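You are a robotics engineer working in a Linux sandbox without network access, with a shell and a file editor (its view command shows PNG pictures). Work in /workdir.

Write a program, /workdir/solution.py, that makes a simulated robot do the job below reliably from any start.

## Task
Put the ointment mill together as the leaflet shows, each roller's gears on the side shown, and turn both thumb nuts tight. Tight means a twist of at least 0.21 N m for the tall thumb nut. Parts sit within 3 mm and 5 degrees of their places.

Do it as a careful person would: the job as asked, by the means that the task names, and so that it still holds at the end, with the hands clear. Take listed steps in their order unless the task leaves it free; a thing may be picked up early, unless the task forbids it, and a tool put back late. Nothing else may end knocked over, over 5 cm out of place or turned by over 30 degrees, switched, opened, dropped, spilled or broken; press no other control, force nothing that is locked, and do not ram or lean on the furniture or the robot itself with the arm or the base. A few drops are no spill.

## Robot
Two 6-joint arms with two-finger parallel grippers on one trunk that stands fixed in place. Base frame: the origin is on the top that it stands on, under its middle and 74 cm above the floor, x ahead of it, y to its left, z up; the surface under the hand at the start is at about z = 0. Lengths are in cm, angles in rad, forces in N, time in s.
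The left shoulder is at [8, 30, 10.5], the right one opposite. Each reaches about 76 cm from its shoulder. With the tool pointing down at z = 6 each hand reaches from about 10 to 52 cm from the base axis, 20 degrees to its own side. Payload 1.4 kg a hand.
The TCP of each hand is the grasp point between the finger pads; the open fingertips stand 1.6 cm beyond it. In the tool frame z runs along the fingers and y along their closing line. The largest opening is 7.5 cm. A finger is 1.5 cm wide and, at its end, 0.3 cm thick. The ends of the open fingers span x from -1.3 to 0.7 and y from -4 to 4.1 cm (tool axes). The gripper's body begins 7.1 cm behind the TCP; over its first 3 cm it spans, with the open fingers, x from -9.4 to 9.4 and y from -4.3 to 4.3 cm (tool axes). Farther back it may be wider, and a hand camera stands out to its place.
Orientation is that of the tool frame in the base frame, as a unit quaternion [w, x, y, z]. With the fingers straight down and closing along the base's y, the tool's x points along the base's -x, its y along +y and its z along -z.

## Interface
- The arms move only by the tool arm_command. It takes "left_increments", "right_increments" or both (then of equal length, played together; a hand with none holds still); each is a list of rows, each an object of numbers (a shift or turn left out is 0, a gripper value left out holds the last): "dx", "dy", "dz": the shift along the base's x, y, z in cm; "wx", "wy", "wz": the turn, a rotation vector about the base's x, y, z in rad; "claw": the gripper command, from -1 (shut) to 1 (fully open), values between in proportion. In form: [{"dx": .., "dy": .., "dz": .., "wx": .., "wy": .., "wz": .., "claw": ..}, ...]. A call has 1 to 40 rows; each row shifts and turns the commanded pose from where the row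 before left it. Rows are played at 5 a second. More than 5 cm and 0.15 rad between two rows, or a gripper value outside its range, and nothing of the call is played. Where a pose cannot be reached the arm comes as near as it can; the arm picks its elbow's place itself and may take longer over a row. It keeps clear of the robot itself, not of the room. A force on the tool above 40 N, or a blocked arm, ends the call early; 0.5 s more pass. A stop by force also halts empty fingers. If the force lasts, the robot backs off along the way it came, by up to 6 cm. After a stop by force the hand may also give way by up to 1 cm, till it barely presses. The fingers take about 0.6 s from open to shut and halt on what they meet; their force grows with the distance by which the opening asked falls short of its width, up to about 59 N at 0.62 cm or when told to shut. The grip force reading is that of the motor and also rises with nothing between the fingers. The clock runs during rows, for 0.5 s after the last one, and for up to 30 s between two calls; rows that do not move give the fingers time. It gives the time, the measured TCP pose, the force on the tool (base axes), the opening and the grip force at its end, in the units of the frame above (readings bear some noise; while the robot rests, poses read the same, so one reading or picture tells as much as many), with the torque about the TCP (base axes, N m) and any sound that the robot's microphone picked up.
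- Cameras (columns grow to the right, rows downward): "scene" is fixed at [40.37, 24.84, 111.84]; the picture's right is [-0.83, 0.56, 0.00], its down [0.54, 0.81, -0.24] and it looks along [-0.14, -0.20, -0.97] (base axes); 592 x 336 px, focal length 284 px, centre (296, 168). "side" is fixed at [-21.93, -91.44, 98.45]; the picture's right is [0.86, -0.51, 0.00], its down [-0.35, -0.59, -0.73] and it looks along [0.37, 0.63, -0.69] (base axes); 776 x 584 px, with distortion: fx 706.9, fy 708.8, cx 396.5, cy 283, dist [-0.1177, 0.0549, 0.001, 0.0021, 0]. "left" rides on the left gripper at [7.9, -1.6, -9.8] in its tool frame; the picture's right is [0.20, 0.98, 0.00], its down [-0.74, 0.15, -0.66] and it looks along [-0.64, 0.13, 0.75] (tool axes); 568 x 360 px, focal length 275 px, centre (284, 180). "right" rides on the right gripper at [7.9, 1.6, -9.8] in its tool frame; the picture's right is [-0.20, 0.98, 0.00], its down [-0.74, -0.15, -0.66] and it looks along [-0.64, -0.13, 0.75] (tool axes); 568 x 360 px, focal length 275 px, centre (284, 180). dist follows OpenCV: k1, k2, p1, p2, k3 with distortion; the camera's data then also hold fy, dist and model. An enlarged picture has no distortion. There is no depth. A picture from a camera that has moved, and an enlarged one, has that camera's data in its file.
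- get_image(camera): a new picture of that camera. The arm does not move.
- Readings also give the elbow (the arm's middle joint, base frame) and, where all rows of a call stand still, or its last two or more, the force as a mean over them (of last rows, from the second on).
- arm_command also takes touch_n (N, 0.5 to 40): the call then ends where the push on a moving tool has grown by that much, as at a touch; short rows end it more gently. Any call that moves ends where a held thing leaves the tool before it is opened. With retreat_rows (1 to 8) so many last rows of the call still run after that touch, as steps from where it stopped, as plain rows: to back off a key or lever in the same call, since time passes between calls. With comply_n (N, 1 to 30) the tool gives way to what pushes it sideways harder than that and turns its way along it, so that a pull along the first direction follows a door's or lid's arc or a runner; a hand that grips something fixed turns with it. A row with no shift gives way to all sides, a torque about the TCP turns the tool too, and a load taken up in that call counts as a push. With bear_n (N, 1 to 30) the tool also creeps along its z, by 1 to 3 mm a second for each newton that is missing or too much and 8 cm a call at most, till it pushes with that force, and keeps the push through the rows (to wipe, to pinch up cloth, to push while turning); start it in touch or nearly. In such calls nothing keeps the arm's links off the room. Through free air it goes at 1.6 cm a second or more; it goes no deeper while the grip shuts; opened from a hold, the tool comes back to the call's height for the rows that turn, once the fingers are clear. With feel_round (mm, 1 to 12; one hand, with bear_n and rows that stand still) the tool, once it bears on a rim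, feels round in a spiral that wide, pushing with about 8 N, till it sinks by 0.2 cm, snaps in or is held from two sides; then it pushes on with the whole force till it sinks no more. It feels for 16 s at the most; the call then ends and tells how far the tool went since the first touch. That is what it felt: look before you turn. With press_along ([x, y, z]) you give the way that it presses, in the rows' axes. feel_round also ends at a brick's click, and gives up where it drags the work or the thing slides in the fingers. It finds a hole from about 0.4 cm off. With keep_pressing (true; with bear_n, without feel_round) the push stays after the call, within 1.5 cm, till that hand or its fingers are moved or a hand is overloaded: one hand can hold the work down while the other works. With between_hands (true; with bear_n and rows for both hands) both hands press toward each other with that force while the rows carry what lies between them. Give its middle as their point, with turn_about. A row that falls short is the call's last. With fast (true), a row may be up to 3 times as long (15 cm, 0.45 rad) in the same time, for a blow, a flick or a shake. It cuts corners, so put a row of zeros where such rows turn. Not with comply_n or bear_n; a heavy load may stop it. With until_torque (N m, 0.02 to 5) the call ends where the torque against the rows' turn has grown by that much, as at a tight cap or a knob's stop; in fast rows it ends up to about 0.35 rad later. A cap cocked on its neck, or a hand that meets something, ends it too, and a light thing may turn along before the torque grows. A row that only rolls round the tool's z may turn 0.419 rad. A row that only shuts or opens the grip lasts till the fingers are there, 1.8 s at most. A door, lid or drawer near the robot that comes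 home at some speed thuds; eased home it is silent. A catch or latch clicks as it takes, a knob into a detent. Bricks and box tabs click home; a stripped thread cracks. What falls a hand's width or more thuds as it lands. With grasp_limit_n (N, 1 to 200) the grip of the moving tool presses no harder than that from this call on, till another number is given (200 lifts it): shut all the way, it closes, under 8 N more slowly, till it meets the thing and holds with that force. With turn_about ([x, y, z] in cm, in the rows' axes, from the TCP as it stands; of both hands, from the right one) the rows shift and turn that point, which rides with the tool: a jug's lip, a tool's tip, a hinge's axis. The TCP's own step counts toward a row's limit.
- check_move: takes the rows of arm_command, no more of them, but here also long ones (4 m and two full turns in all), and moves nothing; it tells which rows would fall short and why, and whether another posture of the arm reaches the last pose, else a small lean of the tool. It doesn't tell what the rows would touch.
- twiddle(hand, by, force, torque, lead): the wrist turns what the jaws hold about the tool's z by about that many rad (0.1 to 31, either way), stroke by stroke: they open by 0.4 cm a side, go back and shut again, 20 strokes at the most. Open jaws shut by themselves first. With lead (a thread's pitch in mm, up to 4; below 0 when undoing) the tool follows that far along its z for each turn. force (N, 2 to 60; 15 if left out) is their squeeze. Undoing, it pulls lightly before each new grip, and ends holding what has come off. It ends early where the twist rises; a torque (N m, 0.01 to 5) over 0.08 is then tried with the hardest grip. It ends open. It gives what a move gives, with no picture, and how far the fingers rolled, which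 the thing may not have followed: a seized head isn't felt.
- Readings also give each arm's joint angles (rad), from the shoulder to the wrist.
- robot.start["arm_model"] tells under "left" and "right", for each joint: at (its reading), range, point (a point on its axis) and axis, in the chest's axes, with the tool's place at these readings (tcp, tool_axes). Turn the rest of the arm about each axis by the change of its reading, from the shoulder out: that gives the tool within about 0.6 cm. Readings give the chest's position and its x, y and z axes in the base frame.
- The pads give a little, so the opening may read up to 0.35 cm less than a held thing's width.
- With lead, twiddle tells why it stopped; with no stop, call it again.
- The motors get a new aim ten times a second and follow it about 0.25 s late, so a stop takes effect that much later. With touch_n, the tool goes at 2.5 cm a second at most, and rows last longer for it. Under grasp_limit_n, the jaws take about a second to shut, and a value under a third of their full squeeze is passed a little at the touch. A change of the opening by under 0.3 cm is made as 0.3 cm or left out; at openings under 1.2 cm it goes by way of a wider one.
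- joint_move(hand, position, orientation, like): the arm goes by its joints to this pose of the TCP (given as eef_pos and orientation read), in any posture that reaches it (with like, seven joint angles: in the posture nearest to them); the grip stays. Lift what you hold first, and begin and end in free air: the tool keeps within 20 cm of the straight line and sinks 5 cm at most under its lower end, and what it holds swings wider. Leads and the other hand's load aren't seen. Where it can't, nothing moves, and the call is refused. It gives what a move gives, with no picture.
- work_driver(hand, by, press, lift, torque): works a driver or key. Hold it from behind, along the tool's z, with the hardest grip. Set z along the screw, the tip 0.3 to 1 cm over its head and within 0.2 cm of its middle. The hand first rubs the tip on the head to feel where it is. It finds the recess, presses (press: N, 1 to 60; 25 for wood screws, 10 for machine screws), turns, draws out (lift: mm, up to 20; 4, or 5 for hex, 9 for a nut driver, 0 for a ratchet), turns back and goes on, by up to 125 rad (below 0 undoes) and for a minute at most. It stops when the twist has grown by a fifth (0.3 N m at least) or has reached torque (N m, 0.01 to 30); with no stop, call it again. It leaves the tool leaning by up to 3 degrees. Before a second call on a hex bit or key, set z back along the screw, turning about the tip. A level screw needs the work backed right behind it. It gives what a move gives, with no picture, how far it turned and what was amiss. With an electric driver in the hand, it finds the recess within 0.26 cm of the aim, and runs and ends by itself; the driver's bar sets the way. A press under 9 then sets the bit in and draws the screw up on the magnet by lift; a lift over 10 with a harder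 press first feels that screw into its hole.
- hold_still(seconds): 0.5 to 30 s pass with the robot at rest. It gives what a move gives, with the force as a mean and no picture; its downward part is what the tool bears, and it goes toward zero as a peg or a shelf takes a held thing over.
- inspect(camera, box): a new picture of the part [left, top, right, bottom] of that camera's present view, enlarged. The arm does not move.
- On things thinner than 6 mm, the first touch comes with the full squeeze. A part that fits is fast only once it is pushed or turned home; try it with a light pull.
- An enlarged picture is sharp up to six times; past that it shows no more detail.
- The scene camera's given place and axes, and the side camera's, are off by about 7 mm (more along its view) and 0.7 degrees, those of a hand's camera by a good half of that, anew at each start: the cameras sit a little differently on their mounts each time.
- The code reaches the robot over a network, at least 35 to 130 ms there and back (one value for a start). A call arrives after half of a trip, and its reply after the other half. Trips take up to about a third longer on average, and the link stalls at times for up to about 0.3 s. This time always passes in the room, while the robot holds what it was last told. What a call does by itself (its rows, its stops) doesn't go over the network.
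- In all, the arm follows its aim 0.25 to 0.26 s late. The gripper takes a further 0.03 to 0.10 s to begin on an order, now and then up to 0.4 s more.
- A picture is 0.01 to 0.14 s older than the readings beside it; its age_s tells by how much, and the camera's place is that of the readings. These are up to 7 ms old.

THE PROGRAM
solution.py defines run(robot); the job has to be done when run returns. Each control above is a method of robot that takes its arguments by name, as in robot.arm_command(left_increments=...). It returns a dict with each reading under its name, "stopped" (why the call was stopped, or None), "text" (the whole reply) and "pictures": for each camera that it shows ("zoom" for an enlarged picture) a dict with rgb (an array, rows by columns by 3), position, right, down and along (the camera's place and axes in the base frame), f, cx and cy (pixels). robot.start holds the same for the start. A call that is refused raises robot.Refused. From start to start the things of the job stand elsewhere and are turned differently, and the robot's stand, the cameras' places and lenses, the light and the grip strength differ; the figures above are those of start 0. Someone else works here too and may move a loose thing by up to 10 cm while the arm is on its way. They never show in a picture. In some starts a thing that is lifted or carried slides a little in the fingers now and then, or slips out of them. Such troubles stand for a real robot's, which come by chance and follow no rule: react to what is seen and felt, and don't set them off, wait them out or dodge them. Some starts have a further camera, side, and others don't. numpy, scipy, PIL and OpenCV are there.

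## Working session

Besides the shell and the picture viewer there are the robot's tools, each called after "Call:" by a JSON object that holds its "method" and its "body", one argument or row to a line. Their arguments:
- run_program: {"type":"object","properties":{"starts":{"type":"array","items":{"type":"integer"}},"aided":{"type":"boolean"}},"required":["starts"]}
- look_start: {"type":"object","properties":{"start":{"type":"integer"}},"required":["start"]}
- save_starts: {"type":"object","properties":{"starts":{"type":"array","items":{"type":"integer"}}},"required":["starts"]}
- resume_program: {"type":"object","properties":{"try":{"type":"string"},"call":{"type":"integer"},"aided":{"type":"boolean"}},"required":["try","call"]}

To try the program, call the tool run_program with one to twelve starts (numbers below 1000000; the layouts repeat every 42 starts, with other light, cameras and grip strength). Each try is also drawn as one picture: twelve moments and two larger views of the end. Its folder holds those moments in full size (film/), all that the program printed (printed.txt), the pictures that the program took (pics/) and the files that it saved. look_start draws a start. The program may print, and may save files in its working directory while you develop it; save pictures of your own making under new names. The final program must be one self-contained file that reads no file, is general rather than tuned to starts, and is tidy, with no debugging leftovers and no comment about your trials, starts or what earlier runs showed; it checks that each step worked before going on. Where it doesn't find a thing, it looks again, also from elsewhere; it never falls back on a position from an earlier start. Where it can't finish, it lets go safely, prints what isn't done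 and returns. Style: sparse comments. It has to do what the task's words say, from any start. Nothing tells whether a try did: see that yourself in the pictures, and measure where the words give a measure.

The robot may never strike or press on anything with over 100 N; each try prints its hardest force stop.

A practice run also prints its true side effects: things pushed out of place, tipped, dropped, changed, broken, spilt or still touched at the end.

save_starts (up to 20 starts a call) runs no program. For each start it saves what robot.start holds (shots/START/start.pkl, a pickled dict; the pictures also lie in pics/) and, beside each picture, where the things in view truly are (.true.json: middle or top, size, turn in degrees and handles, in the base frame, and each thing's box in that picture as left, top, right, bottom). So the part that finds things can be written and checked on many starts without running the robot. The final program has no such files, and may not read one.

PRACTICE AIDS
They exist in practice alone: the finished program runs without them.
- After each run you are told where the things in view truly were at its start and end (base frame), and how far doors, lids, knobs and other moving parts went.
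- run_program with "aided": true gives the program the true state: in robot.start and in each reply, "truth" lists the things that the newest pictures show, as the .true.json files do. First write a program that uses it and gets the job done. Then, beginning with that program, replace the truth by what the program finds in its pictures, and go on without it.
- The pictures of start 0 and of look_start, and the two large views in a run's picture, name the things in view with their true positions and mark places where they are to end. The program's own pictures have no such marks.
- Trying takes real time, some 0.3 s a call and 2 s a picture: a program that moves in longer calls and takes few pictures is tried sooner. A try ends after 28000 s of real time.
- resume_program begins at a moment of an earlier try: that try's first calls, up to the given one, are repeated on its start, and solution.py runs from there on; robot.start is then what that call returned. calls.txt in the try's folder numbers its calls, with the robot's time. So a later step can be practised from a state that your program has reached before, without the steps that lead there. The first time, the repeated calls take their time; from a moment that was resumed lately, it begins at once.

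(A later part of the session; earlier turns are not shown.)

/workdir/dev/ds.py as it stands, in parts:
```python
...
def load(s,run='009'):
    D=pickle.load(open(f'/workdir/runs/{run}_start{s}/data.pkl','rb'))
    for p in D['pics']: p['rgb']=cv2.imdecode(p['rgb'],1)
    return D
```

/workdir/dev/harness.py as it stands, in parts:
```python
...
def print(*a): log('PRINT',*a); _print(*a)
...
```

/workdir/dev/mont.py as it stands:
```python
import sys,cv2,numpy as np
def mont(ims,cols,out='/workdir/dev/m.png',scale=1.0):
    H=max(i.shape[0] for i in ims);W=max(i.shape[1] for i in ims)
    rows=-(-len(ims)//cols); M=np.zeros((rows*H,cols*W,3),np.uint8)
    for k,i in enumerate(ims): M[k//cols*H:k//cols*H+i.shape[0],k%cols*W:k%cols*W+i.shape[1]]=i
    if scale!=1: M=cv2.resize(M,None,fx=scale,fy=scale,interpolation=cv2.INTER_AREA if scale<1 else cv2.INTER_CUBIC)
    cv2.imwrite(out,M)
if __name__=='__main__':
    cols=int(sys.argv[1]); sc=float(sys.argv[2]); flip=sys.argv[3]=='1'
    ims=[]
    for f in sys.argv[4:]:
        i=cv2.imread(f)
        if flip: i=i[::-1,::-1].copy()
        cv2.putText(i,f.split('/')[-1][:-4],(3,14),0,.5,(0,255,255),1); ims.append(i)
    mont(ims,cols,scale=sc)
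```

Call:
{"method": "run_program", "body": {
  "starts": [403,404,405,406,407,408,409,410,411,412,413,414]
}}

```text
start 403: the program ran to its end; ended at 1675 s after 906 calls; force stops 0; side effects: none; picture: runs/047_start403/film.png
truly, at the start (base frame, cm): drip pan middle [17.1, -10.7, 0.9], turned -113.0 degrees; outlet chute middle [36.7, -12.7, 3.3], turned -62.0 degrees; feed hopper middle [24.7, -27.8, 1.9], turned -28.0 degrees; bearing bar middle [52.1, -0.2, 1.8], turned -20.0 degrees; bearing bar middle [44.0, -35.0, 1.8], turned 151.0 degrees; red geared roller middle [36.1, 45.3, 3.9], turned 21.0 degrees; yellow geared roller middle [32.6, 52.0, 3.9], turned 21.0 degrees; green geared roller middle [37.9, 38.0, 3.9], turned 21.0 degrees; tall thumb nut middle [54.8, 49.3, 1.5], turned 177.0 degrees; tall thumb nut middle [25.0, 27.6, 1.5], turned 180.0 degrees; roller draining rack middle [34.4, 47.3, 2.3], turned 21.0 degrees; batch label box middle [69.9, -43.0, 2.5], turned -102.0 degrees; ointment mill frame middle [30.4, 15.0, 7.2], turned -90.0 degrees
truly, at the end (base frame, cm): drip pan middle [32.7, 14.9, 3.9], turned -90.0 degrees; outlet chute middle [23.5, 14.9, 6.3], turned -90.0 degrees; feed hopper middle [35.0, 15.1, 12.6], turned 90.0 degrees; bearing bar middle [33.0, 21.3, 10.9], turned -90.0 degrees; bearing bar middle [32.9, 8.7, 10.9], turned -89.0 degrees; red geared roller middle [37.1, 14.1, 8.5], turned -90.0 degrees; yellow geared roller middle [32.9, 15.0, 8.5], turned -90.0 degrees; green geared roller middle [28.7, 14.9, 8.5], turned -90.0 degrees; tall thumb nut middle [35.0, 21.3, 14.6], turned 76.0 degrees; tall thumb nut middle [35.0, 8.8, 14.6], turned 178.0 degrees
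The mill is put together and both thumb nuts are tight.

start 404: the program ran to its end; ended at 1535 s after 865 calls; force stops 0; side effects: none; picture: runs/047_start404/film.png
truly, at the start (base frame, cm): drip pan middle [35.6, -41.6, 0.9], turned -87.0 degrees; outlet chute middle [50.4, -22.6, 3.3], turned -98.0 degrees; feed hopper middle [16.4, -47.1, 1.9], turned -13.0 degrees; bearing bar middle [38.9, -62.1, 1.8], turned 8.0 degrees; bearing bar middle [58.9, -42.2, 1.8], turned -118.0 degrees; red geared roller middle [30.3, 7.3, 3.9], turned 7.0 degrees; yellow geared roller middle [28.6, 14.6, 3.9], turned 7.0 degrees; green geared roller middle [30.3, -0.3, 3.9], turned 7.0 degrees; tall thumb nut middle [42.4, 20.9, 1.5], turned 71.0 degrees; tall thumb nut middle [18.4, 26.6, 1.5], turned -143.0 degrees; ointment mill frame middle [30.4, -15.0, 7.2], turned -90.0 degrees; roller draining rack middle [29.1, 9.6, 2.3], turned 7.0 degrees; leaflet middle [66.3, -15.0, 13.3], turned -90.0 degrees; cream base tub middle [69.9, 45.0, 7.0], turned -78.0 degrees
truly, at the end (base frame, cm): drip pan middle [32.6, -15.0, 3.9], turned 91.0 degrees; outlet chute middle [23.5, -15.0, 6.3], turned -90.0 degrees; feed hopper middle [34.9, -15.0, 12.6], turned -90.0 degrees; bearing bar middle [33.0, -21.3, 10.9], turned -90.0 degrees; bearing bar middle [32.9, -8.8, 10.9], turned -90.0 degrees; red geared roller middle [37.2, -15.8, 8.5], turned -90.0 degrees; yellow geared roller middle [32.9, -14.9, 8.5], turned -90.0 degrees; green geared roller middle [28.7, -14.9, 8.5], turned -90.0 degrees; tall thumb nut middle [35.0, -8.7, 14.6], turned -30.0 degrees; tall thumb nut middle [35.0, -21.2, 14.6], turned 61.0 degrees
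The mill is put together and both thumb nuts are tight.

start 405: the program ran to its end; ended at 1764 s after 981 calls; force stops 0; side effects: none; picture: runs/047_start405/film.png
truly, at the start (base frame, cm): drip pan middle [23.8, -3.1, 0.9], turned -64.0 degrees; outlet chute middle [47.0, -2.8, 3.3], turned -90.0 degrees; feed hopper middle [31.9, -19.3, 1.9], turned -143.0 degrees; bearing bar middle [59.6, -12.0, 1.8], turned 90.0 degrees; bearing bar middle [33.4, -32.7, 1.8], turned 65.0 degrees; red geared roller middle [27.4, 39.7, 3.9], turned -14.0 degrees; yellow geared roller middle [28.3, 47.2, 3.9], turned -14.0 degrees; green geared roller middle [24.8, 32.6, 3.9], turned -14.0 degrees; tall thumb nut middle [42.7, 27.1, 1.5], turned 138.0 degrees; tall thumb nut middle [45.3, 41.8, 1.5], turned 58.0 degrees; ointment mill frame middle [30.4, 15.0, 7.2], turned -90.0 degrees; roller draining rack middle [27.1, 42.2, 2.3], turned -14.0 degrees; leaflet middle [64.2, 21.0, 13.3], turned -86.0 degrees; batch label box middle [69.9, -43.0, 2.5], turned -102.0 degrees
truly, at the end (base frame, cm): drip pan middle [32.7, 15.0, 3.9], turned -90.0 degrees; outlet chute middle [23.6, 14.9, 6.3], turned -90.0 degrees; feed hopper middle [35.1, 15.0, 12.6], turned -90.0 degrees; bearing bar middle [32.8, 21.3, 10.9], turned -90.0 degrees; bearing bar middle [32.9, 8.7, 10.9], turned -89.0 degrees; red geared roller middle [37.1, 14.1, 8.5], turned -90.0 degrees; yellow geared roller middle [32.9, 15.1, 8.5], turned -90.0 degrees; green geared roller middle [28.6, 15.1, 8.5], turned -90.0 degrees; tall thumb nut middle [35.0, 21.3, 14.6], turned 26.0 degrees; tall thumb nut middle [35.0, 8.8, 14.6], turned -76.0 degrees; roller draining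 rack middle [27.1, 42.3, 2.3], turned -14.0 degrees
The mill is put together and both thumb nuts are tight.

start 406: the program ran to its end; ended at 1628 s after 939 calls; force stops 0; side effects: none; picture: runs/047_start406/film.png
truly, at the start (base frame, cm): drip pan middle [28.3, -21.8, 0.9], turned -85.0 degrees; outlet chute middle [46.9, -28.7, 3.3], turned -165.0 degrees; feed hopper middle [27.2, -35.6, 1.9], turned 4.0 degrees; bearing bar middle [61.0, -44.3, 1.8], turned -104.0 degrees; bearing bar middle [19.4, -47.2, 1.8], turned -17.0 degrees; red geared roller middle [43.8, 17.1, 3.9], turned -19.0 degrees; yellow geared roller middle [45.4, 24.5, 3.9], turned -19.0 degrees; green geared roller middle [40.5, 10.3, 3.9], turned -19.0 degrees; tall thumb nut middle [32.9, 40.3, 1.5], turned -26.0 degrees; tall thumb nut middle [28.0, 8.1, 1.5], turned 85.0 degrees; roller draining rack middle [43.8, 19.7, 2.3], turned -19.0 degrees; ointment mill frame middle [30.4, -5.0, 7.2], turned -90.0 degrees; leaflet middle [66.3, -5.0, 13.3], turned -90.0 degrees; cream base tub middle [69.9, 55.0, 7.0], turned -78.0 degrees
truly, at the end (base frame, cm): drip pan middle [32.6, -5.0, 3.9], turned -89.0 degrees; outlet chute middle [23.5, -4.9, 6.3], turned -90.0 degrees; feed hopper middle [34.9, -5.1, 12.6], turned 90.0 degrees; bearing bar middle [32.9, 1.3, 10.9], turned -90.0 degrees; bearing bar middle [32.9, -11.2, 10.9], turned -90.0 degrees; red geared roller middle [37.1, -5.8, 8.5], turned -90.0 degrees; yellow geared roller middle [32.9, -5.1, 8.5], turned -90.0 degrees; green geared roller middle [28.7, -5.0, 8.5], turned -90.0 degrees; tall thumb nut middle [35.0, 1.2, 14.6], turned -123.0 degrees; tall thumb nut middle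 [35.0, -11.3, 14.6], turned 89.0 degrees
The mill is put together and both thumb nuts are tight.

start 407: the program ran to its end; ended at 5057 s after 2674 calls; force stops 3, the hardest at 43 N; side effects: w mill frame was pushed out of place; picture: runs/047_start407/film.png
truly, at the start (base frame, cm): drip pan middle [22.6, -31.5, 0.9], turned 87.0 degrees; outlet chute middle [44.9, -33.7, 3.3], turned 8.0 degrees; feed hopper middle [16.1, -53.4, 1.9], turned -53.0 degrees; bearing bar middle [37.8, -50.0, 1.8], turned 5.0 degrees; bearing bar middle [45.9, -44.9, 1.8], turned -48.0 degrees; red geared roller middle [26.2, 8.1, 3.9], turned -34.0 degrees; yellow geared roller middle [29.6, 14.9, 3.9], turned -34.0 degrees; green geared roller middle [21.3, 2.4, 3.9], turned -34.0 degrees; tall thumb nut middle [43.0, 17.7, 1.5], turned 132.0 degrees; tall thumb nut middle [39.3, 31.9, 1.5], turned 103.0 degrees; ointment mill frame middle [30.4, -15.0, 7.2], turned -90.0 degrees; roller draining rack middle [26.8, 10.7, 2.3], turned -34.0 degrees; leaflet middle [66.6, -14.7, 13.3], turned -91.0 degrees; cream base tub middle [69.9, 45.0, 7.0], turned -78.0 degrees
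truly, at the end (base frame, cm): drip pan middle [30.1, -22.4, 3.9], turned -151.0 degrees; outlet chute middle [44.9, -33.7, 3.3], turned 8.0 degrees; feed hopper middle [31.3, -24.3, 12.6], turned 29.0 degrees; bearing bar middle [24.9, -25.6, 10.9], turned -150.0 degrees; bearing bar middle [35.7, -19.5, 10.9], turned -148.0 degrees; red geared roller middle [31.5, -26.6, 8.5], turned -151.0 degrees; yellow geared roller middle [30.3, -22.4, 8.5], turned -151.0 degrees; green geared roller middle [28.1, -18.9, 8.5], turned -151.0 degrees; tall thumb nut middle [38.7, 2.9, 1.2], turned -21.0 degrees; tall thumb nut middle [36.8, -21.3, 15.2], turned 44.0 degrees
Gave up: the right arm stopped: stopped in row 17 (right hand): the held thing left the tool; the commanded pose is now the measured one. Not done: thumb nut, thumb nut, chute.

start 408: the program ran to its end; ended at 1653 s after 923 calls; force stops 0; side effects: none; picture: runs/047_start408/film.png
truly, at the start (base frame, cm): drip pan middle [16.2, -3.0, 0.9], turned -90.0 degrees; outlet chute middle [46.6, 7.6, 3.3], turned 81.0 degrees; feed hopper middle [17.8, -20.6, 1.9], turned -84.0 degrees; bearing bar middle [35.9, -24.9, 1.8], turned -5.0 degrees; bearing bar middle [55.9, -12.3, 1.8], turned -117.0 degrees; red geared roller middle [33.2, 39.2, 3.9], turned -10.0 degrees; yellow geared roller middle [33.7, 46.7, 3.9], turned -10.0 degrees; green geared roller middle [31.0, 32.0, 3.9], turned -10.0 degrees; tall thumb nut middle [49.5, 44.9, 1.5], turned 154.0 degrees; tall thumb nut middle [33.8, 59.5, 1.5], turned 129.0 degrees; roller draining rack middle [32.8, 41.8, 2.3], turned -10.0 degrees; ointment mill frame middle [30.4, 15.0, 7.2], turned -90.0 degrees; leaflet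 middle [63.6, 16.7, 13.3], turned -94.0 degrees; batch label box middle [69.9, -43.0, 2.5], turned -102.0 degrees
truly, at the end (base frame, cm): drip pan middle [32.8, 15.1, 3.9], turned -90.0 degrees; outlet chute middle [23.6, 15.1, 6.3], turned -90.0 degrees; feed hopper middle [35.0, 14.9, 12.6], turned -90.0 degrees; bearing bar middle [32.9, 21.2, 10.9], turned -90.0 degrees; bearing bar middle [32.9, 8.8, 10.9], turned -91.0 degrees; red geared roller middle [37.2, 14.1, 8.5], turned -90.0 degrees; yellow geared roller middle [32.9, 15.0, 8.5], turned -90.0 degrees; green geared roller middle [28.7, 15.1, 8.5], turned -90.0 degrees; tall thumb nut middle [35.0, 21.3, 14.6], turned 104.0 degrees; tall thumb nut middle [35.0, 8.8, 14.6], turned 23.0 degrees
The mill is put together and both thumb nuts are tight.

start 409: the program ran to its end; ended at 1812 s after 1056 calls; force stops 0; side effects: none; picture: runs/047_start409/film.png
truly, at the start (base frame, cm): drip pan middle [16.8, -1.3, 0.9], turned 96.0 degrees; outlet chute middle [62.2, -11.1, 3.3], turned 26.0 degrees; feed hopper middle [35.6, -21.6, 1.9], turned 168.0 degrees; bearing bar middle [23.0, -12.3, 1.8], turned 64.0 degrees; bearing bar middle [34.2, -38.4, 1.8], turned 85.0 degrees; red geared roller middle [29.9, 43.3, 3.9], turned -8.0 degrees; yellow geared roller middle [30.0, 50.9, 3.9], turned -8.0 degrees; green geared roller middle [28.0, 36.0, 3.9], turned -8.0 degrees; tall thumb nut middle [42.6, 55.0, 1.5], turned -174.0 degrees; tall thumb nut middle [32.6, 65.6, 1.5], turned -103.0 degrees; roller draining rack middle [29.3, 45.8, 2.3], turned -8.0 degrees; batch label box middle [69.9, -43.0, 2.5], turned -102.0 degrees; ointment mill frame middle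 [30.4, 15.0, 7.2], turned -90.0 degrees; leaflet middle [56.9, 26.6, 13.3], turned -88.0 degrees
truly, at the end (base frame, cm): drip pan middle [32.7, 15.0, 3.9], turned 91.0 degrees; outlet chute middle [23.6, 15.0, 6.3], turned -90.0 degrees; feed hopper middle [35.0, 14.9, 12.6], turned -90.0 degrees; bearing bar middle [32.9, 8.7, 10.9], turned -90.0 degrees; bearing bar middle [33.0, 21.2, 10.9], turned -90.0 degrees; red geared roller middle [37.2, 14.1, 8.5], turned -90.0 degrees; yellow geared roller middle [32.9, 15.0, 8.5], turned -90.0 degrees; green geared roller middle [28.7, 14.9, 8.5], turned -90.0 degrees; tall thumb nut middle [35.0, 21.2, 14.6], turned 105.0 degrees; tall thumb nut middle [35.0, 8.7, 14.6], turned 143.0 degrees
The mill is put together and both thumb nuts are tight.

start 410: the program ran to its end; ended at 1851 s after 1016 calls; force stops 0; side effects: none; picture: runs/047_start410/film.png
truly, at the start (base frame, cm): drip pan middle [24.8, -19.5, 0.9], turned -97.0 degrees; outlet chute middle [48.4, -1.4, 3.3], turned 72.0 degrees; feed hopper middle [19.6, -35.9, 1.9], turned 73.0 degrees; bearing bar middle [39.3, -21.2, 1.8], turned -33.0 degrees; bearing bar middle [44.3, -43.8, 1.8], turned -73.0 degrees; red geared roller middle [43.4, 27.7, 3.9], turned 5.0 degrees; yellow geared roller middle [41.8, 35.1, 3.9], turned 5.0 degrees; green geared roller middle [43.2, 20.2, 3.9], turned 5.0 degrees; tall thumb nut middle [20.7, 40.2, 1.5], turned 79.0 degrees; tall thumb nut middle [27.8, 21.7, 1.5], turned 0.0 degrees; roller draining rack middle [42.3, 30.1, 2.3], turned 5.0 degrees; ointment mill frame middle [30.4, 5.0, 7.2], turned -90.0 degrees; leaflet middle [65.2, 5.3, 13.3], turned -89.0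 degrees; batch label box middle [69.9, -53.0, 2.5], turned -102.0 degrees
truly, at the end (base frame, cm): drip pan middle [32.6, 4.9, 3.9], turned -90.0 degrees; outlet chute middle [23.6, 5.1, 6.3], turned -90.0 degrees; feed hopper middle [35.1, 5.1, 12.6], turned -90.0 degrees; bearing bar middle [32.9, 11.3, 10.9], turned -90.0 degrees; bearing bar middle [32.9, -1.2, 10.9], turned -90.0 degrees; red geared roller middle [37.1, 4.2, 8.5], turned -90.0 degrees; yellow geared roller middle [32.9, 5.1, 8.5], turned -90.0 degrees; green geared roller middle [28.7, 5.0, 8.5], turned -90.0 degrees; tall thumb nut middle [35.0, 11.2, 14.6], turned 55.0 degrees; tall thumb nut middle [35.0, -1.3, 14.6], turned -135.0 degrees
The mill is put together and both thumb nuts are tight.

start 411: the program ran to its end; ended at 1576 s after 928 calls; force stops 0; side effects: none; picture: runs/047_start411/film.png
truly, at the start (base frame, cm): drip pan middle [26.2, -6.4, 0.9], turned -91.0 degrees; outlet chute middle [41.9, -13.4, 3.3], turned -145.0 degrees; feed hopper middle [29.1, -26.5, 1.9], turned -95.0 degrees; bearing bar middle [11.4, -11.4, 1.8], turned -65.0 degrees; bearing bar middle [59.6, -17.7, 1.8], turned 110.0 degrees; red geared roller middle [30.6, 38.8, 3.9], turned 2.0 degrees; yellow geared roller middle [29.4, 46.2, 3.9], turned 2.0 degrees; green geared roller middle [30.0, 31.2, 3.9], turned 2.0 degrees; tall thumb nut middle [56.7, 59.4, 1.5], turned 47.0 degrees; tall thumb nut middle [38.9, 58.5, 1.5], turned -154.0 degrees; roller draining rack middle [29.6, 41.2, 2.3], turned 2.0 degrees; batch label box middle [64.9, -43.0, 2.5], turned -102.0 degrees; ointment mill frame middle [25.4, 15.0, 7.2], turned -90.0 degrees
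truly, at the end (base frame, cm): drip pan middle [27.8, 15.0, 3.9], turned -90.0 degrees; outlet chute middle [18.6, 15.0, 6.3], turned -90.0 degrees; feed hopper middle [30.0, 15.0, 12.6], turned -90.0 degrees; bearing bar middle [27.9, 21.3, 10.9], turned -90.0 degrees; bearing bar middle [27.9, 8.7, 10.9], turned -90.0 degrees; red geared roller middle [32.1, 14.1, 8.5], turned -90.0 degrees; yellow geared roller middle [28.0, 15.1, 8.5], turned -90.0 degrees; green geared roller middle [23.7, 14.9, 8.5], turned -90.0 degrees; tall thumb nut middle [30.0, 21.3, 14.6], turned -23.0 degrees; tall thumb nut middle [30.0, 8.8, 14.6], turned 99.0 degrees
The mill is put together and both thumb nuts are tight.

start 412: the program ran to its end; ended at 1519 s after 888 calls; force stops 0; side effects: none; picture: runs/047_start412/film.png
truly, at the start (base frame, cm): drip pan middle [14.7, -2.5, 0.9], turned 170.0 degrees; outlet chute middle [40.4, -8.0, 3.3], turned 4.0 degrees; feed hopper middle [27.6, -24.3, 1.9], turned 126.0 degrees; bearing bar middle [37.3, -21.2, 1.8], turned 175.0 degrees; bearing bar middle [47.9, -25.7, 1.8], turned -91.0 degrees; red geared roller middle [37.0, 37.4, 3.9], turned 17.0 degrees; yellow geared roller middle [33.9, 44.3, 3.9], turned 17.0 degrees; green geared roller middle [38.4, 29.9, 3.9], turned 17.0 degrees; tall thumb nut middle [13.8, 52.9, 1.5], turned 108.0 degrees; tall thumb nut middle [22.7, 57.3, 1.5], turned -32.0 degrees; roller draining rack middle [35.4, 39.4, 2.3], turned 17.0 degrees; ointment mill frame middle [30.4, 15.0, 7.2], turned -90.0 degrees; leaflet middle [64.0, 14.3, 13.3], turned -92.0 degrees; batch label box middle [69.9, -43.0, 2.5], turned -102.0 degrees
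truly, at the end (base frame, cm): drip pan middle [32.7, 15.0, 3.9], turned 90.0 degrees; outlet chute middle [23.5, 15.1, 6.3], turned -90.0 degrees; feed hopper middle [35.0, 15.0, 12.6], turned -90.0 degrees; bearing bar middle [32.9, 8.9, 10.9], turned -91.0 degrees; bearing bar middle [32.9, 21.2, 10.9], turned -90.0 degrees; red geared roller middle [37.1, 14.0, 8.5], turned -90.0 degrees; yellow geared roller middle [33.0, 15.1, 8.5], turned -90.0 degrees; green geared roller middle [28.7, 15.1, 8.5], turned -90.0 degrees; tall thumb nut middle [35.0, 8.8, 14.6], turned -80.0 degrees; tall thumb nut middle [35.0, 21.3, 14.6], turned -133.0 degrees
The mill is put together and both thumb nuts are tight.

start 413: the program ran to its end; ended at 1899 s after 1002 calls; force stops 0; side effects: none; picture: runs/047_start413/film.png
truly, at the start (base frame, cm): drip pan middle [28.8, -3.5, 0.9], turned 151.0 degrees; outlet chute middle [44.6, -13.0, 3.3], turned 110.0 degrees; feed hopper middle [24.7, -23.0, 1.9], turned -173.0 degrees; bearing bar middle [42.4, -34.2, 1.8], turned 154.0 degrees; bearing bar middle [27.4, -33.4, 1.8], turned -39.0 degrees; red geared roller middle [42.8, 43.7, 3.9], turned 16.0 degrees; yellow geared roller middle [39.9, 50.7, 3.9], turned 16.0 degrees; green geared roller middle [43.9, 36.2, 3.9], turned 16.0 degrees; tall thumb nut middle [45.9, 17.6, 1.5], turned -121.0 degrees; tall thumb nut middle [23.8, 42.6, 1.5], turned 69.0 degrees; roller draining rack middle [41.3, 45.8, 2.3], turned 16.0 degrees; batch label box middle [69.9, -43.0, 2.5], turned -102.0 degrees; ointment mill frame middle [30.4, 15.0, 7.2], turned -90.0 degrees
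truly, at the end (base frame, cm): drip pan middle [32.6, 14.9, 3.9], turned 89.0 degrees; outlet chute middle [23.5, 15.0, 6.3], turned -90.0 degrees; feed hopper middle [35.0, 14.9, 12.6], turned 90.0 degrees; bearing bar middle [32.8, 8.7, 10.9], turned -90.0 degrees; bearing bar middle [32.9, 21.3, 10.9], turned -90.0 degrees; red geared roller middle [37.1, 13.9, 8.5], turned -90.0 degrees; yellow geared roller middle [33.0, 15.0, 8.5], turned -90.0 degrees; green geared roller middle [28.7, 15.0, 8.5], turned -90.0 degrees; tall thumb nut middle [35.0, 21.2, 14.6], turned -69.0 degrees; tall thumb nut middle [35.0, 8.7, 14.6], turned -100.0 degrees
The mill is put together and both thumb nuts are tight.

start 414: the program ran to its end; ended at 1979 s after 1078 calls; force stops 0; side effects: none; picture: runs/047_start414/film.png
truly, at the start (base frame, cm): drip pan middle [55.9, -18.8, 0.9], turned 169.0 degrees; outlet chute middle [41.3, -5.4, 3.3], turned -100.0 degrees; feed hopper middle [36.7, -39.4, 1.9], turned 110.0 degrees; bearing bar middle [26.1, -17.1, 1.8], turned -120.0 degrees; bearing bar middle [50.5, -36.9, 1.8], turned -39.0 degrees; red geared roller middle [26.4, 35.4, 3.9], turned 29.0 degrees; yellow geared roller middle [21.9, 41.5, 3.9], turned 29.0 degrees; green geared roller middle [29.2, 28.4, 3.9], turned 29.0 degrees; tall thumb nut middle [42.8, 23.5, 1.5], turned 1.0 degrees; tall thumb nut middle [33.5, 62.9, 1.5], turned -157.0 degrees; roller draining rack middle [24.4, 37.1, 2.3], turned 29.0 degrees; ointment mill frame middle [25.4, 10.0, 7.2], turned -90.0 degrees; leaflet middle [60.4, 11.2, 13.3], turned -88.0 degrees; batch label box middle [64.9, -48.0, 2.5], turned -102.0 degrees
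truly, at the end (base frame, cm): drip pan middle [27.7, 10.0, 3.9], turned 89.0 degrees; outlet chute middle [18.6, 10.0, 6.3], turned -90.0 degrees; feed hopper middle [29.9, 10.1, 12.6], turned -90.0 degrees; bearing bar middle [27.9, 3.7, 10.9], turned -90.0 degrees; bearing bar middle [27.8, 16.2, 10.9], turned -90.0 degrees; red geared roller middle [32.0, 9.0, 8.5], turned -90.0 degrees; yellow geared roller middle [27.9, 10.1, 8.5], turned -90.0 degrees; green geared roller middle [23.6, 9.9, 8.5], turned -90.0 degrees; tall thumb nut middle [30.0, 16.3, 14.6], turned -67.0 degrees; tall thumb nut middle [30.0, 3.8, 14.6], turned 82.0 degrees
The mill is put together and both thumb nuts are tight.
```

```bash
cd /workdir; grep -n inspect runs/047_start407/calls.txt | awk '{print $1,$2}' | sed 's/^[0-9]*://' | awk 'NR==1||$1-p>12{print} {p=$1}' | paste -sd';'; grep -v 's \(arm_command\|hold_still\|get_image\|joint_move\|inspect\)$' runs/047_start407/calls.txt | cut -c1-200 | head -20; ls runs/047_start407/pics | grep png | grep -v zoom | sort -n | awk -F_ '$1>400 && $1<1100' | sed 's/.png//; s/_left/l/; s/_right/r/' | paste -sd' '
```

```text
7 18.2;379 717.2;448 833.0;999 1978.3;1408 2874.1;2033 3827.2;2061 3930.2;2095 4036.4
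404r 407r 413r 432r 435r 438r 443r 448r 451r 454r 457r 460r 463r 467r 473r 477r 480r 485r 503r 507r 510r 515r 519r 522r 525r 528r 531r 535r 538r 541r 544r 548r 553r 561l 567l 570l 573l 579l 583l 588l 594l 597l 600l 605l 610l 613l 626l 637l 643l 647l 650l 653l 656l 671l 686l 695l 705l 708l 712l 715l 718l 731l 742l 756l 769l 772l 775l 778l 782l 794l 802l 812l 822l 825l 829l 832l 835l 847l 860l 873l 886l 889l 892l 895l 898l 902l 905l 908l 911l 914l 917l 920l 923l 936l 947l 960l 973l 976l 979l 983l 986l 998l 1010l 1022l 1033l 1036l 1040l 1043l 1046l 1051l 1056l 1070l 1073l 1076l 1084l 1089l 1092l
```

View /workdir/runs/047_start407/film.png

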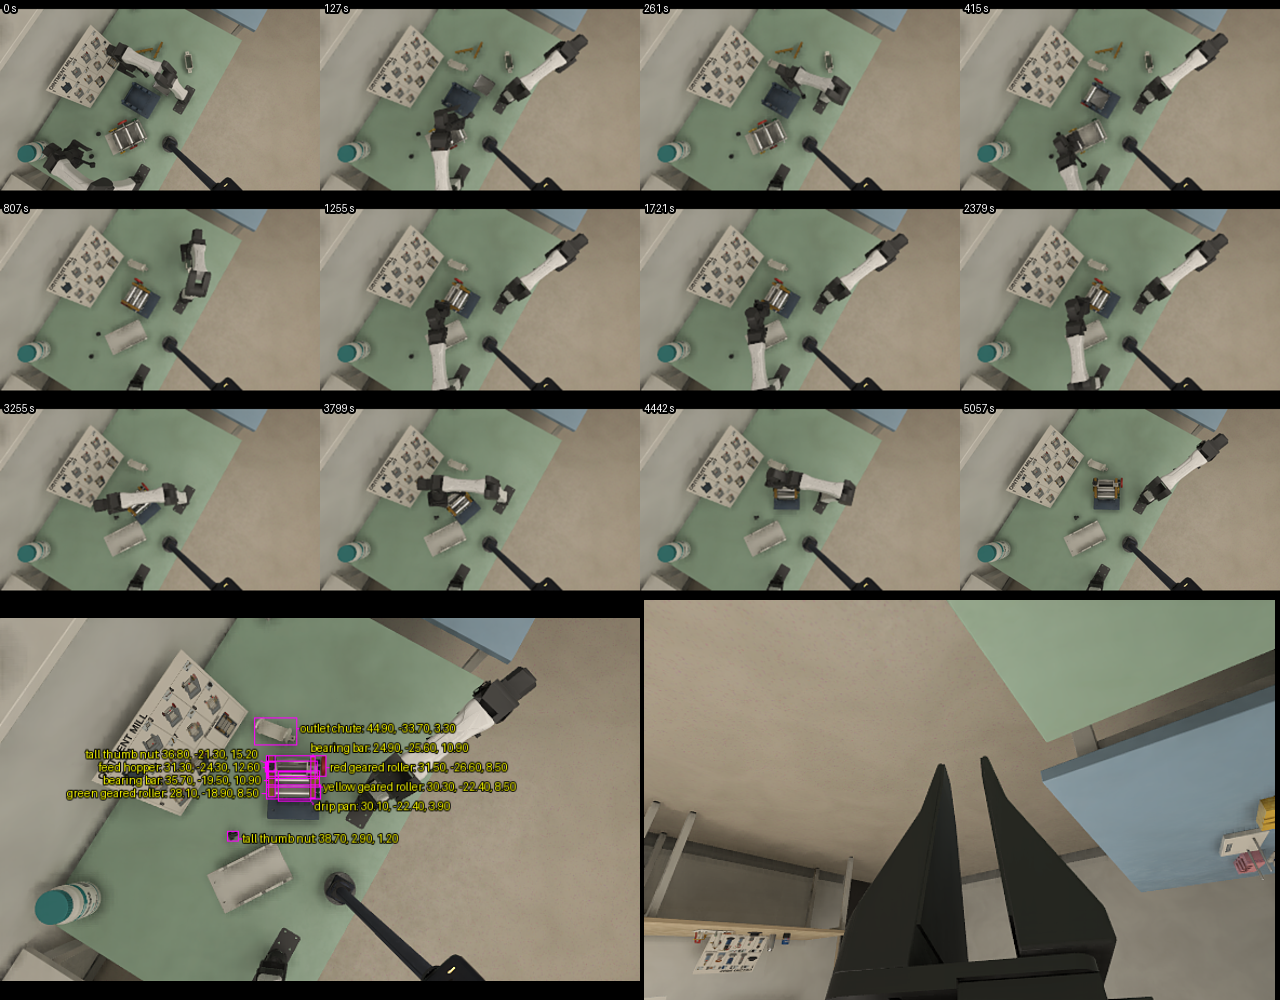

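```bash
cd /workdir && ls -ld --time-style=+%H:%M runs/047_*/film.png runs/046_*/film.png | awk '{print $6,$7}' | paste -sd' ' | sed 's/runs\///g; s/\/film.png//g'; cd runs/047_start407/pics && python /workdir/dev/mont.py 3 0.85 1 553_right.png 567_left.png 573_left.png 583_left.png 588_left.png 594_left.png 600_left.png 605_left.png 610_left.png 613_left.png 643_left.png 650_left.png
```

```text
00:00 046_start391 00:00 046_start392 00:00 046_start393 00:00 046_start394 00:00 046_start395 00:00 046_start396 00:00 046_start397 00:00 046_start398 00:00 046_start399 00:00 046_start400 00:00 046_start401 00:00 046_start402 00:00 047_start403 00:00 047_start404 00:00 047_start405 00:00 047_start406 00:00 047_start407 00:00 047_start408 00:00 047_start409 00:00 047_start410 00:00 047_start411 00:00 047_start412 00:00 047_start413 00:00 047_start414
```

View /workdir/dev/m.png

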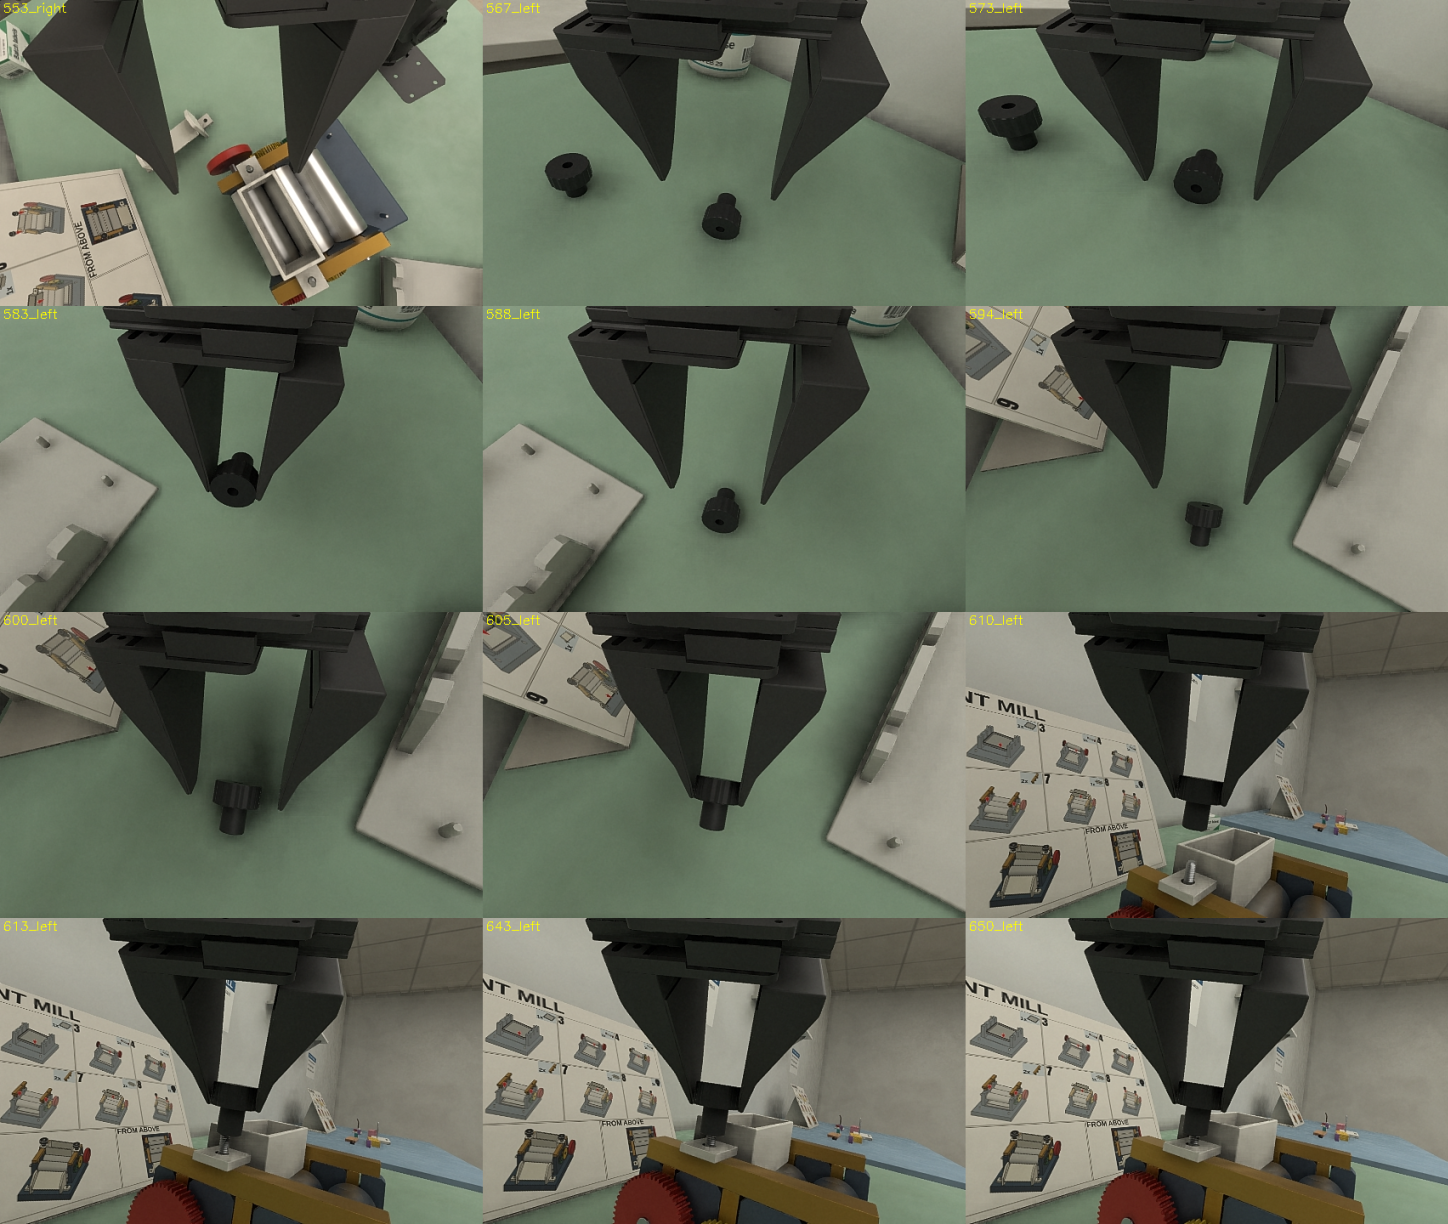

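```bash
cd /workdir/runs/047_start407/pics && cat > /workdir/dev/crop.py <<'E'
import sys,cv2,glob,numpy as np
lo,hi,step=map(int,sys.argv[1:4])
fs=[f for f in sorted(glob.glob('*_left.png')+glob.glob('*_right.png'),key=lambda f:int(f.split('_')[0])) if lo<=int(f.split('_')[0])<=hi][::step]
ims=[]
for f in fs:
    im=cv2.imread(f)[::-1,::-1][165:315,210:360]; im=(255*(cv2.resize(im,None,fx=1.3,fy=1.3,interpolation=cv2.INTER_CUBIC)/255)**.55).astype(np.uint8)
    cv2.putText(im,f.split('_')[0]+f.split('_')[1][0],(2,12),0,.45,(0,255,255)); ims.append(im)
while len(ims)%8: ims.append(ims[0]*0)
cv2.imwrite('/workdir/dev/m.png',np.vstack([np.hstack(ims[i:i+8]) for i in range(0,len(ims),8)])); print(len(fs))
E
python /workdir/dev/crop.py 610 905 1; python - <<'E'
import json,numpy as np
for n in (610,613,626,637,643,647,650,653,656,671,686,695,705,708,712,715,718):
    d=json.load(open(f'{n}_left.json')); print(n,np.round(d['position'],2),np.round(d['along'],3),end='; ')
E
```

```text
43
610 [28.19  2.63 19.55] [ 0.478 -0.873  0.098]; 613 [27.88  2.57 16.97] [ 0.47  -0.87   0.146]; 626 [27.92  2.56 17.12] [ 0.475 -0.87   0.132]; 637 [28.24  2.67 16.77] [ 0.46  -0.879  0.126]; 643 [28.06  2.56 16.79] [ 0.467 -0.876  0.125]; 647 [28.14  2.5  16.66] [ 0.468 -0.875  0.122]; 650 [27.94  2.36 16.7 ] [ 0.474 -0.872  0.12 ]; 653 [27.93  2.35 16.7 ] [ 0.474 -0.872  0.119]; 656 [27.95  2.38 16.78] [ 0.475 -0.872  0.12 ]; 671 [27.99  2.48 16.86] [ 0.469 -0.875  0.12 ]; 686 [28.02  2.52 16.89] [ 0.471 -0.874  0.12 ]; 695 [27.9   2.44 16.89] [ 0.472 -0.874  0.12 ]; 705 [27.99  2.51 16.9 ] [ 0.469 -0.875  0.122]; 708 [28.06  2.44 16.69] [ 0.468 -0.876  0.12 ]; 712 [27.91  2.36 16.74] [ 0.476 -0.872  0.118]; 715 [27.96  2.4  16.73] [ 0.474 -0.872  0.118]; 718 [27.99  2.42 16.79] [ 0.476 -0.871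  0.12 ]; 
```

View /workdir/dev/m.png

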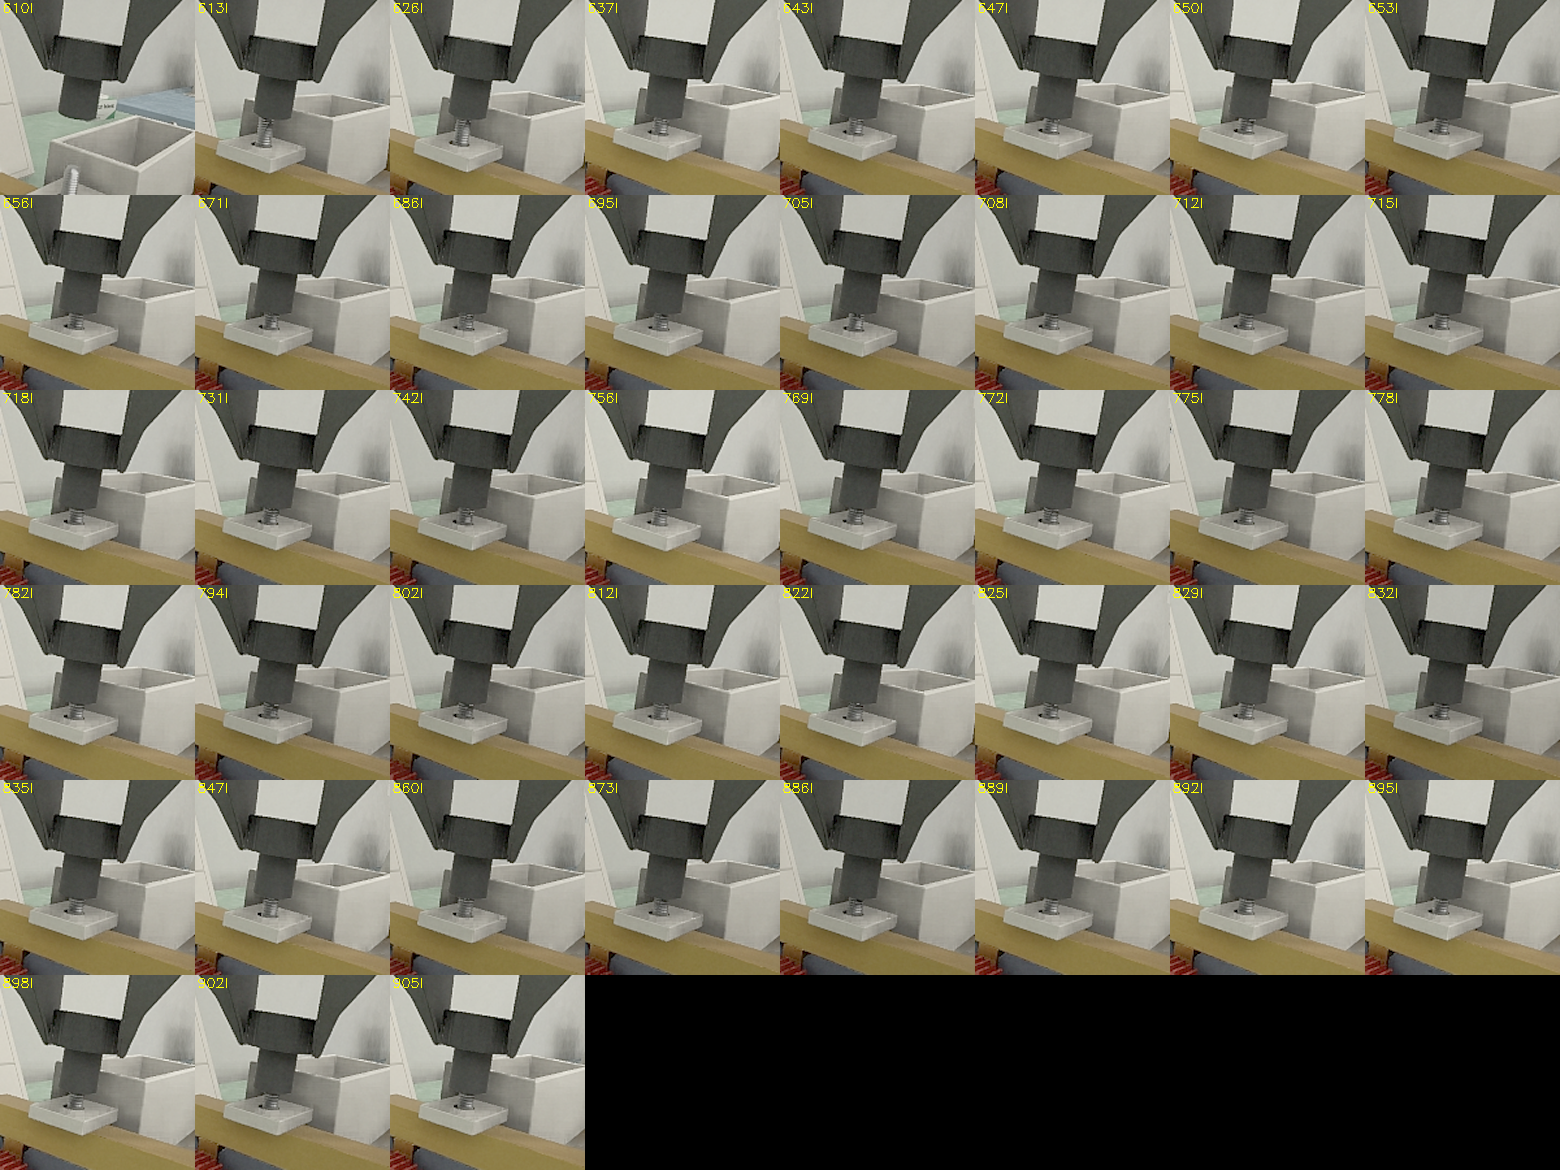

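```bash
cd /workdir && cat dev/src_047/*.py | cmp - solution.py && echo same && wc -l solution.py && ls runs | tail -30
```

```text
same
1843 solution.py
045_start385
045_start386
045_start387
045_start388
045_start389
045_start390
046_start391
046_start392
046_start393
046_start394
046_start395
046_start396
046_start397
046_start398
046_start399
046_start400
046_start401
046_start402
047_start403
047_start404
047_start405
047_start406
047_start407
047_start408
047_start409
047_start410
047_start411
047_start412
047_start413
047_start414
```

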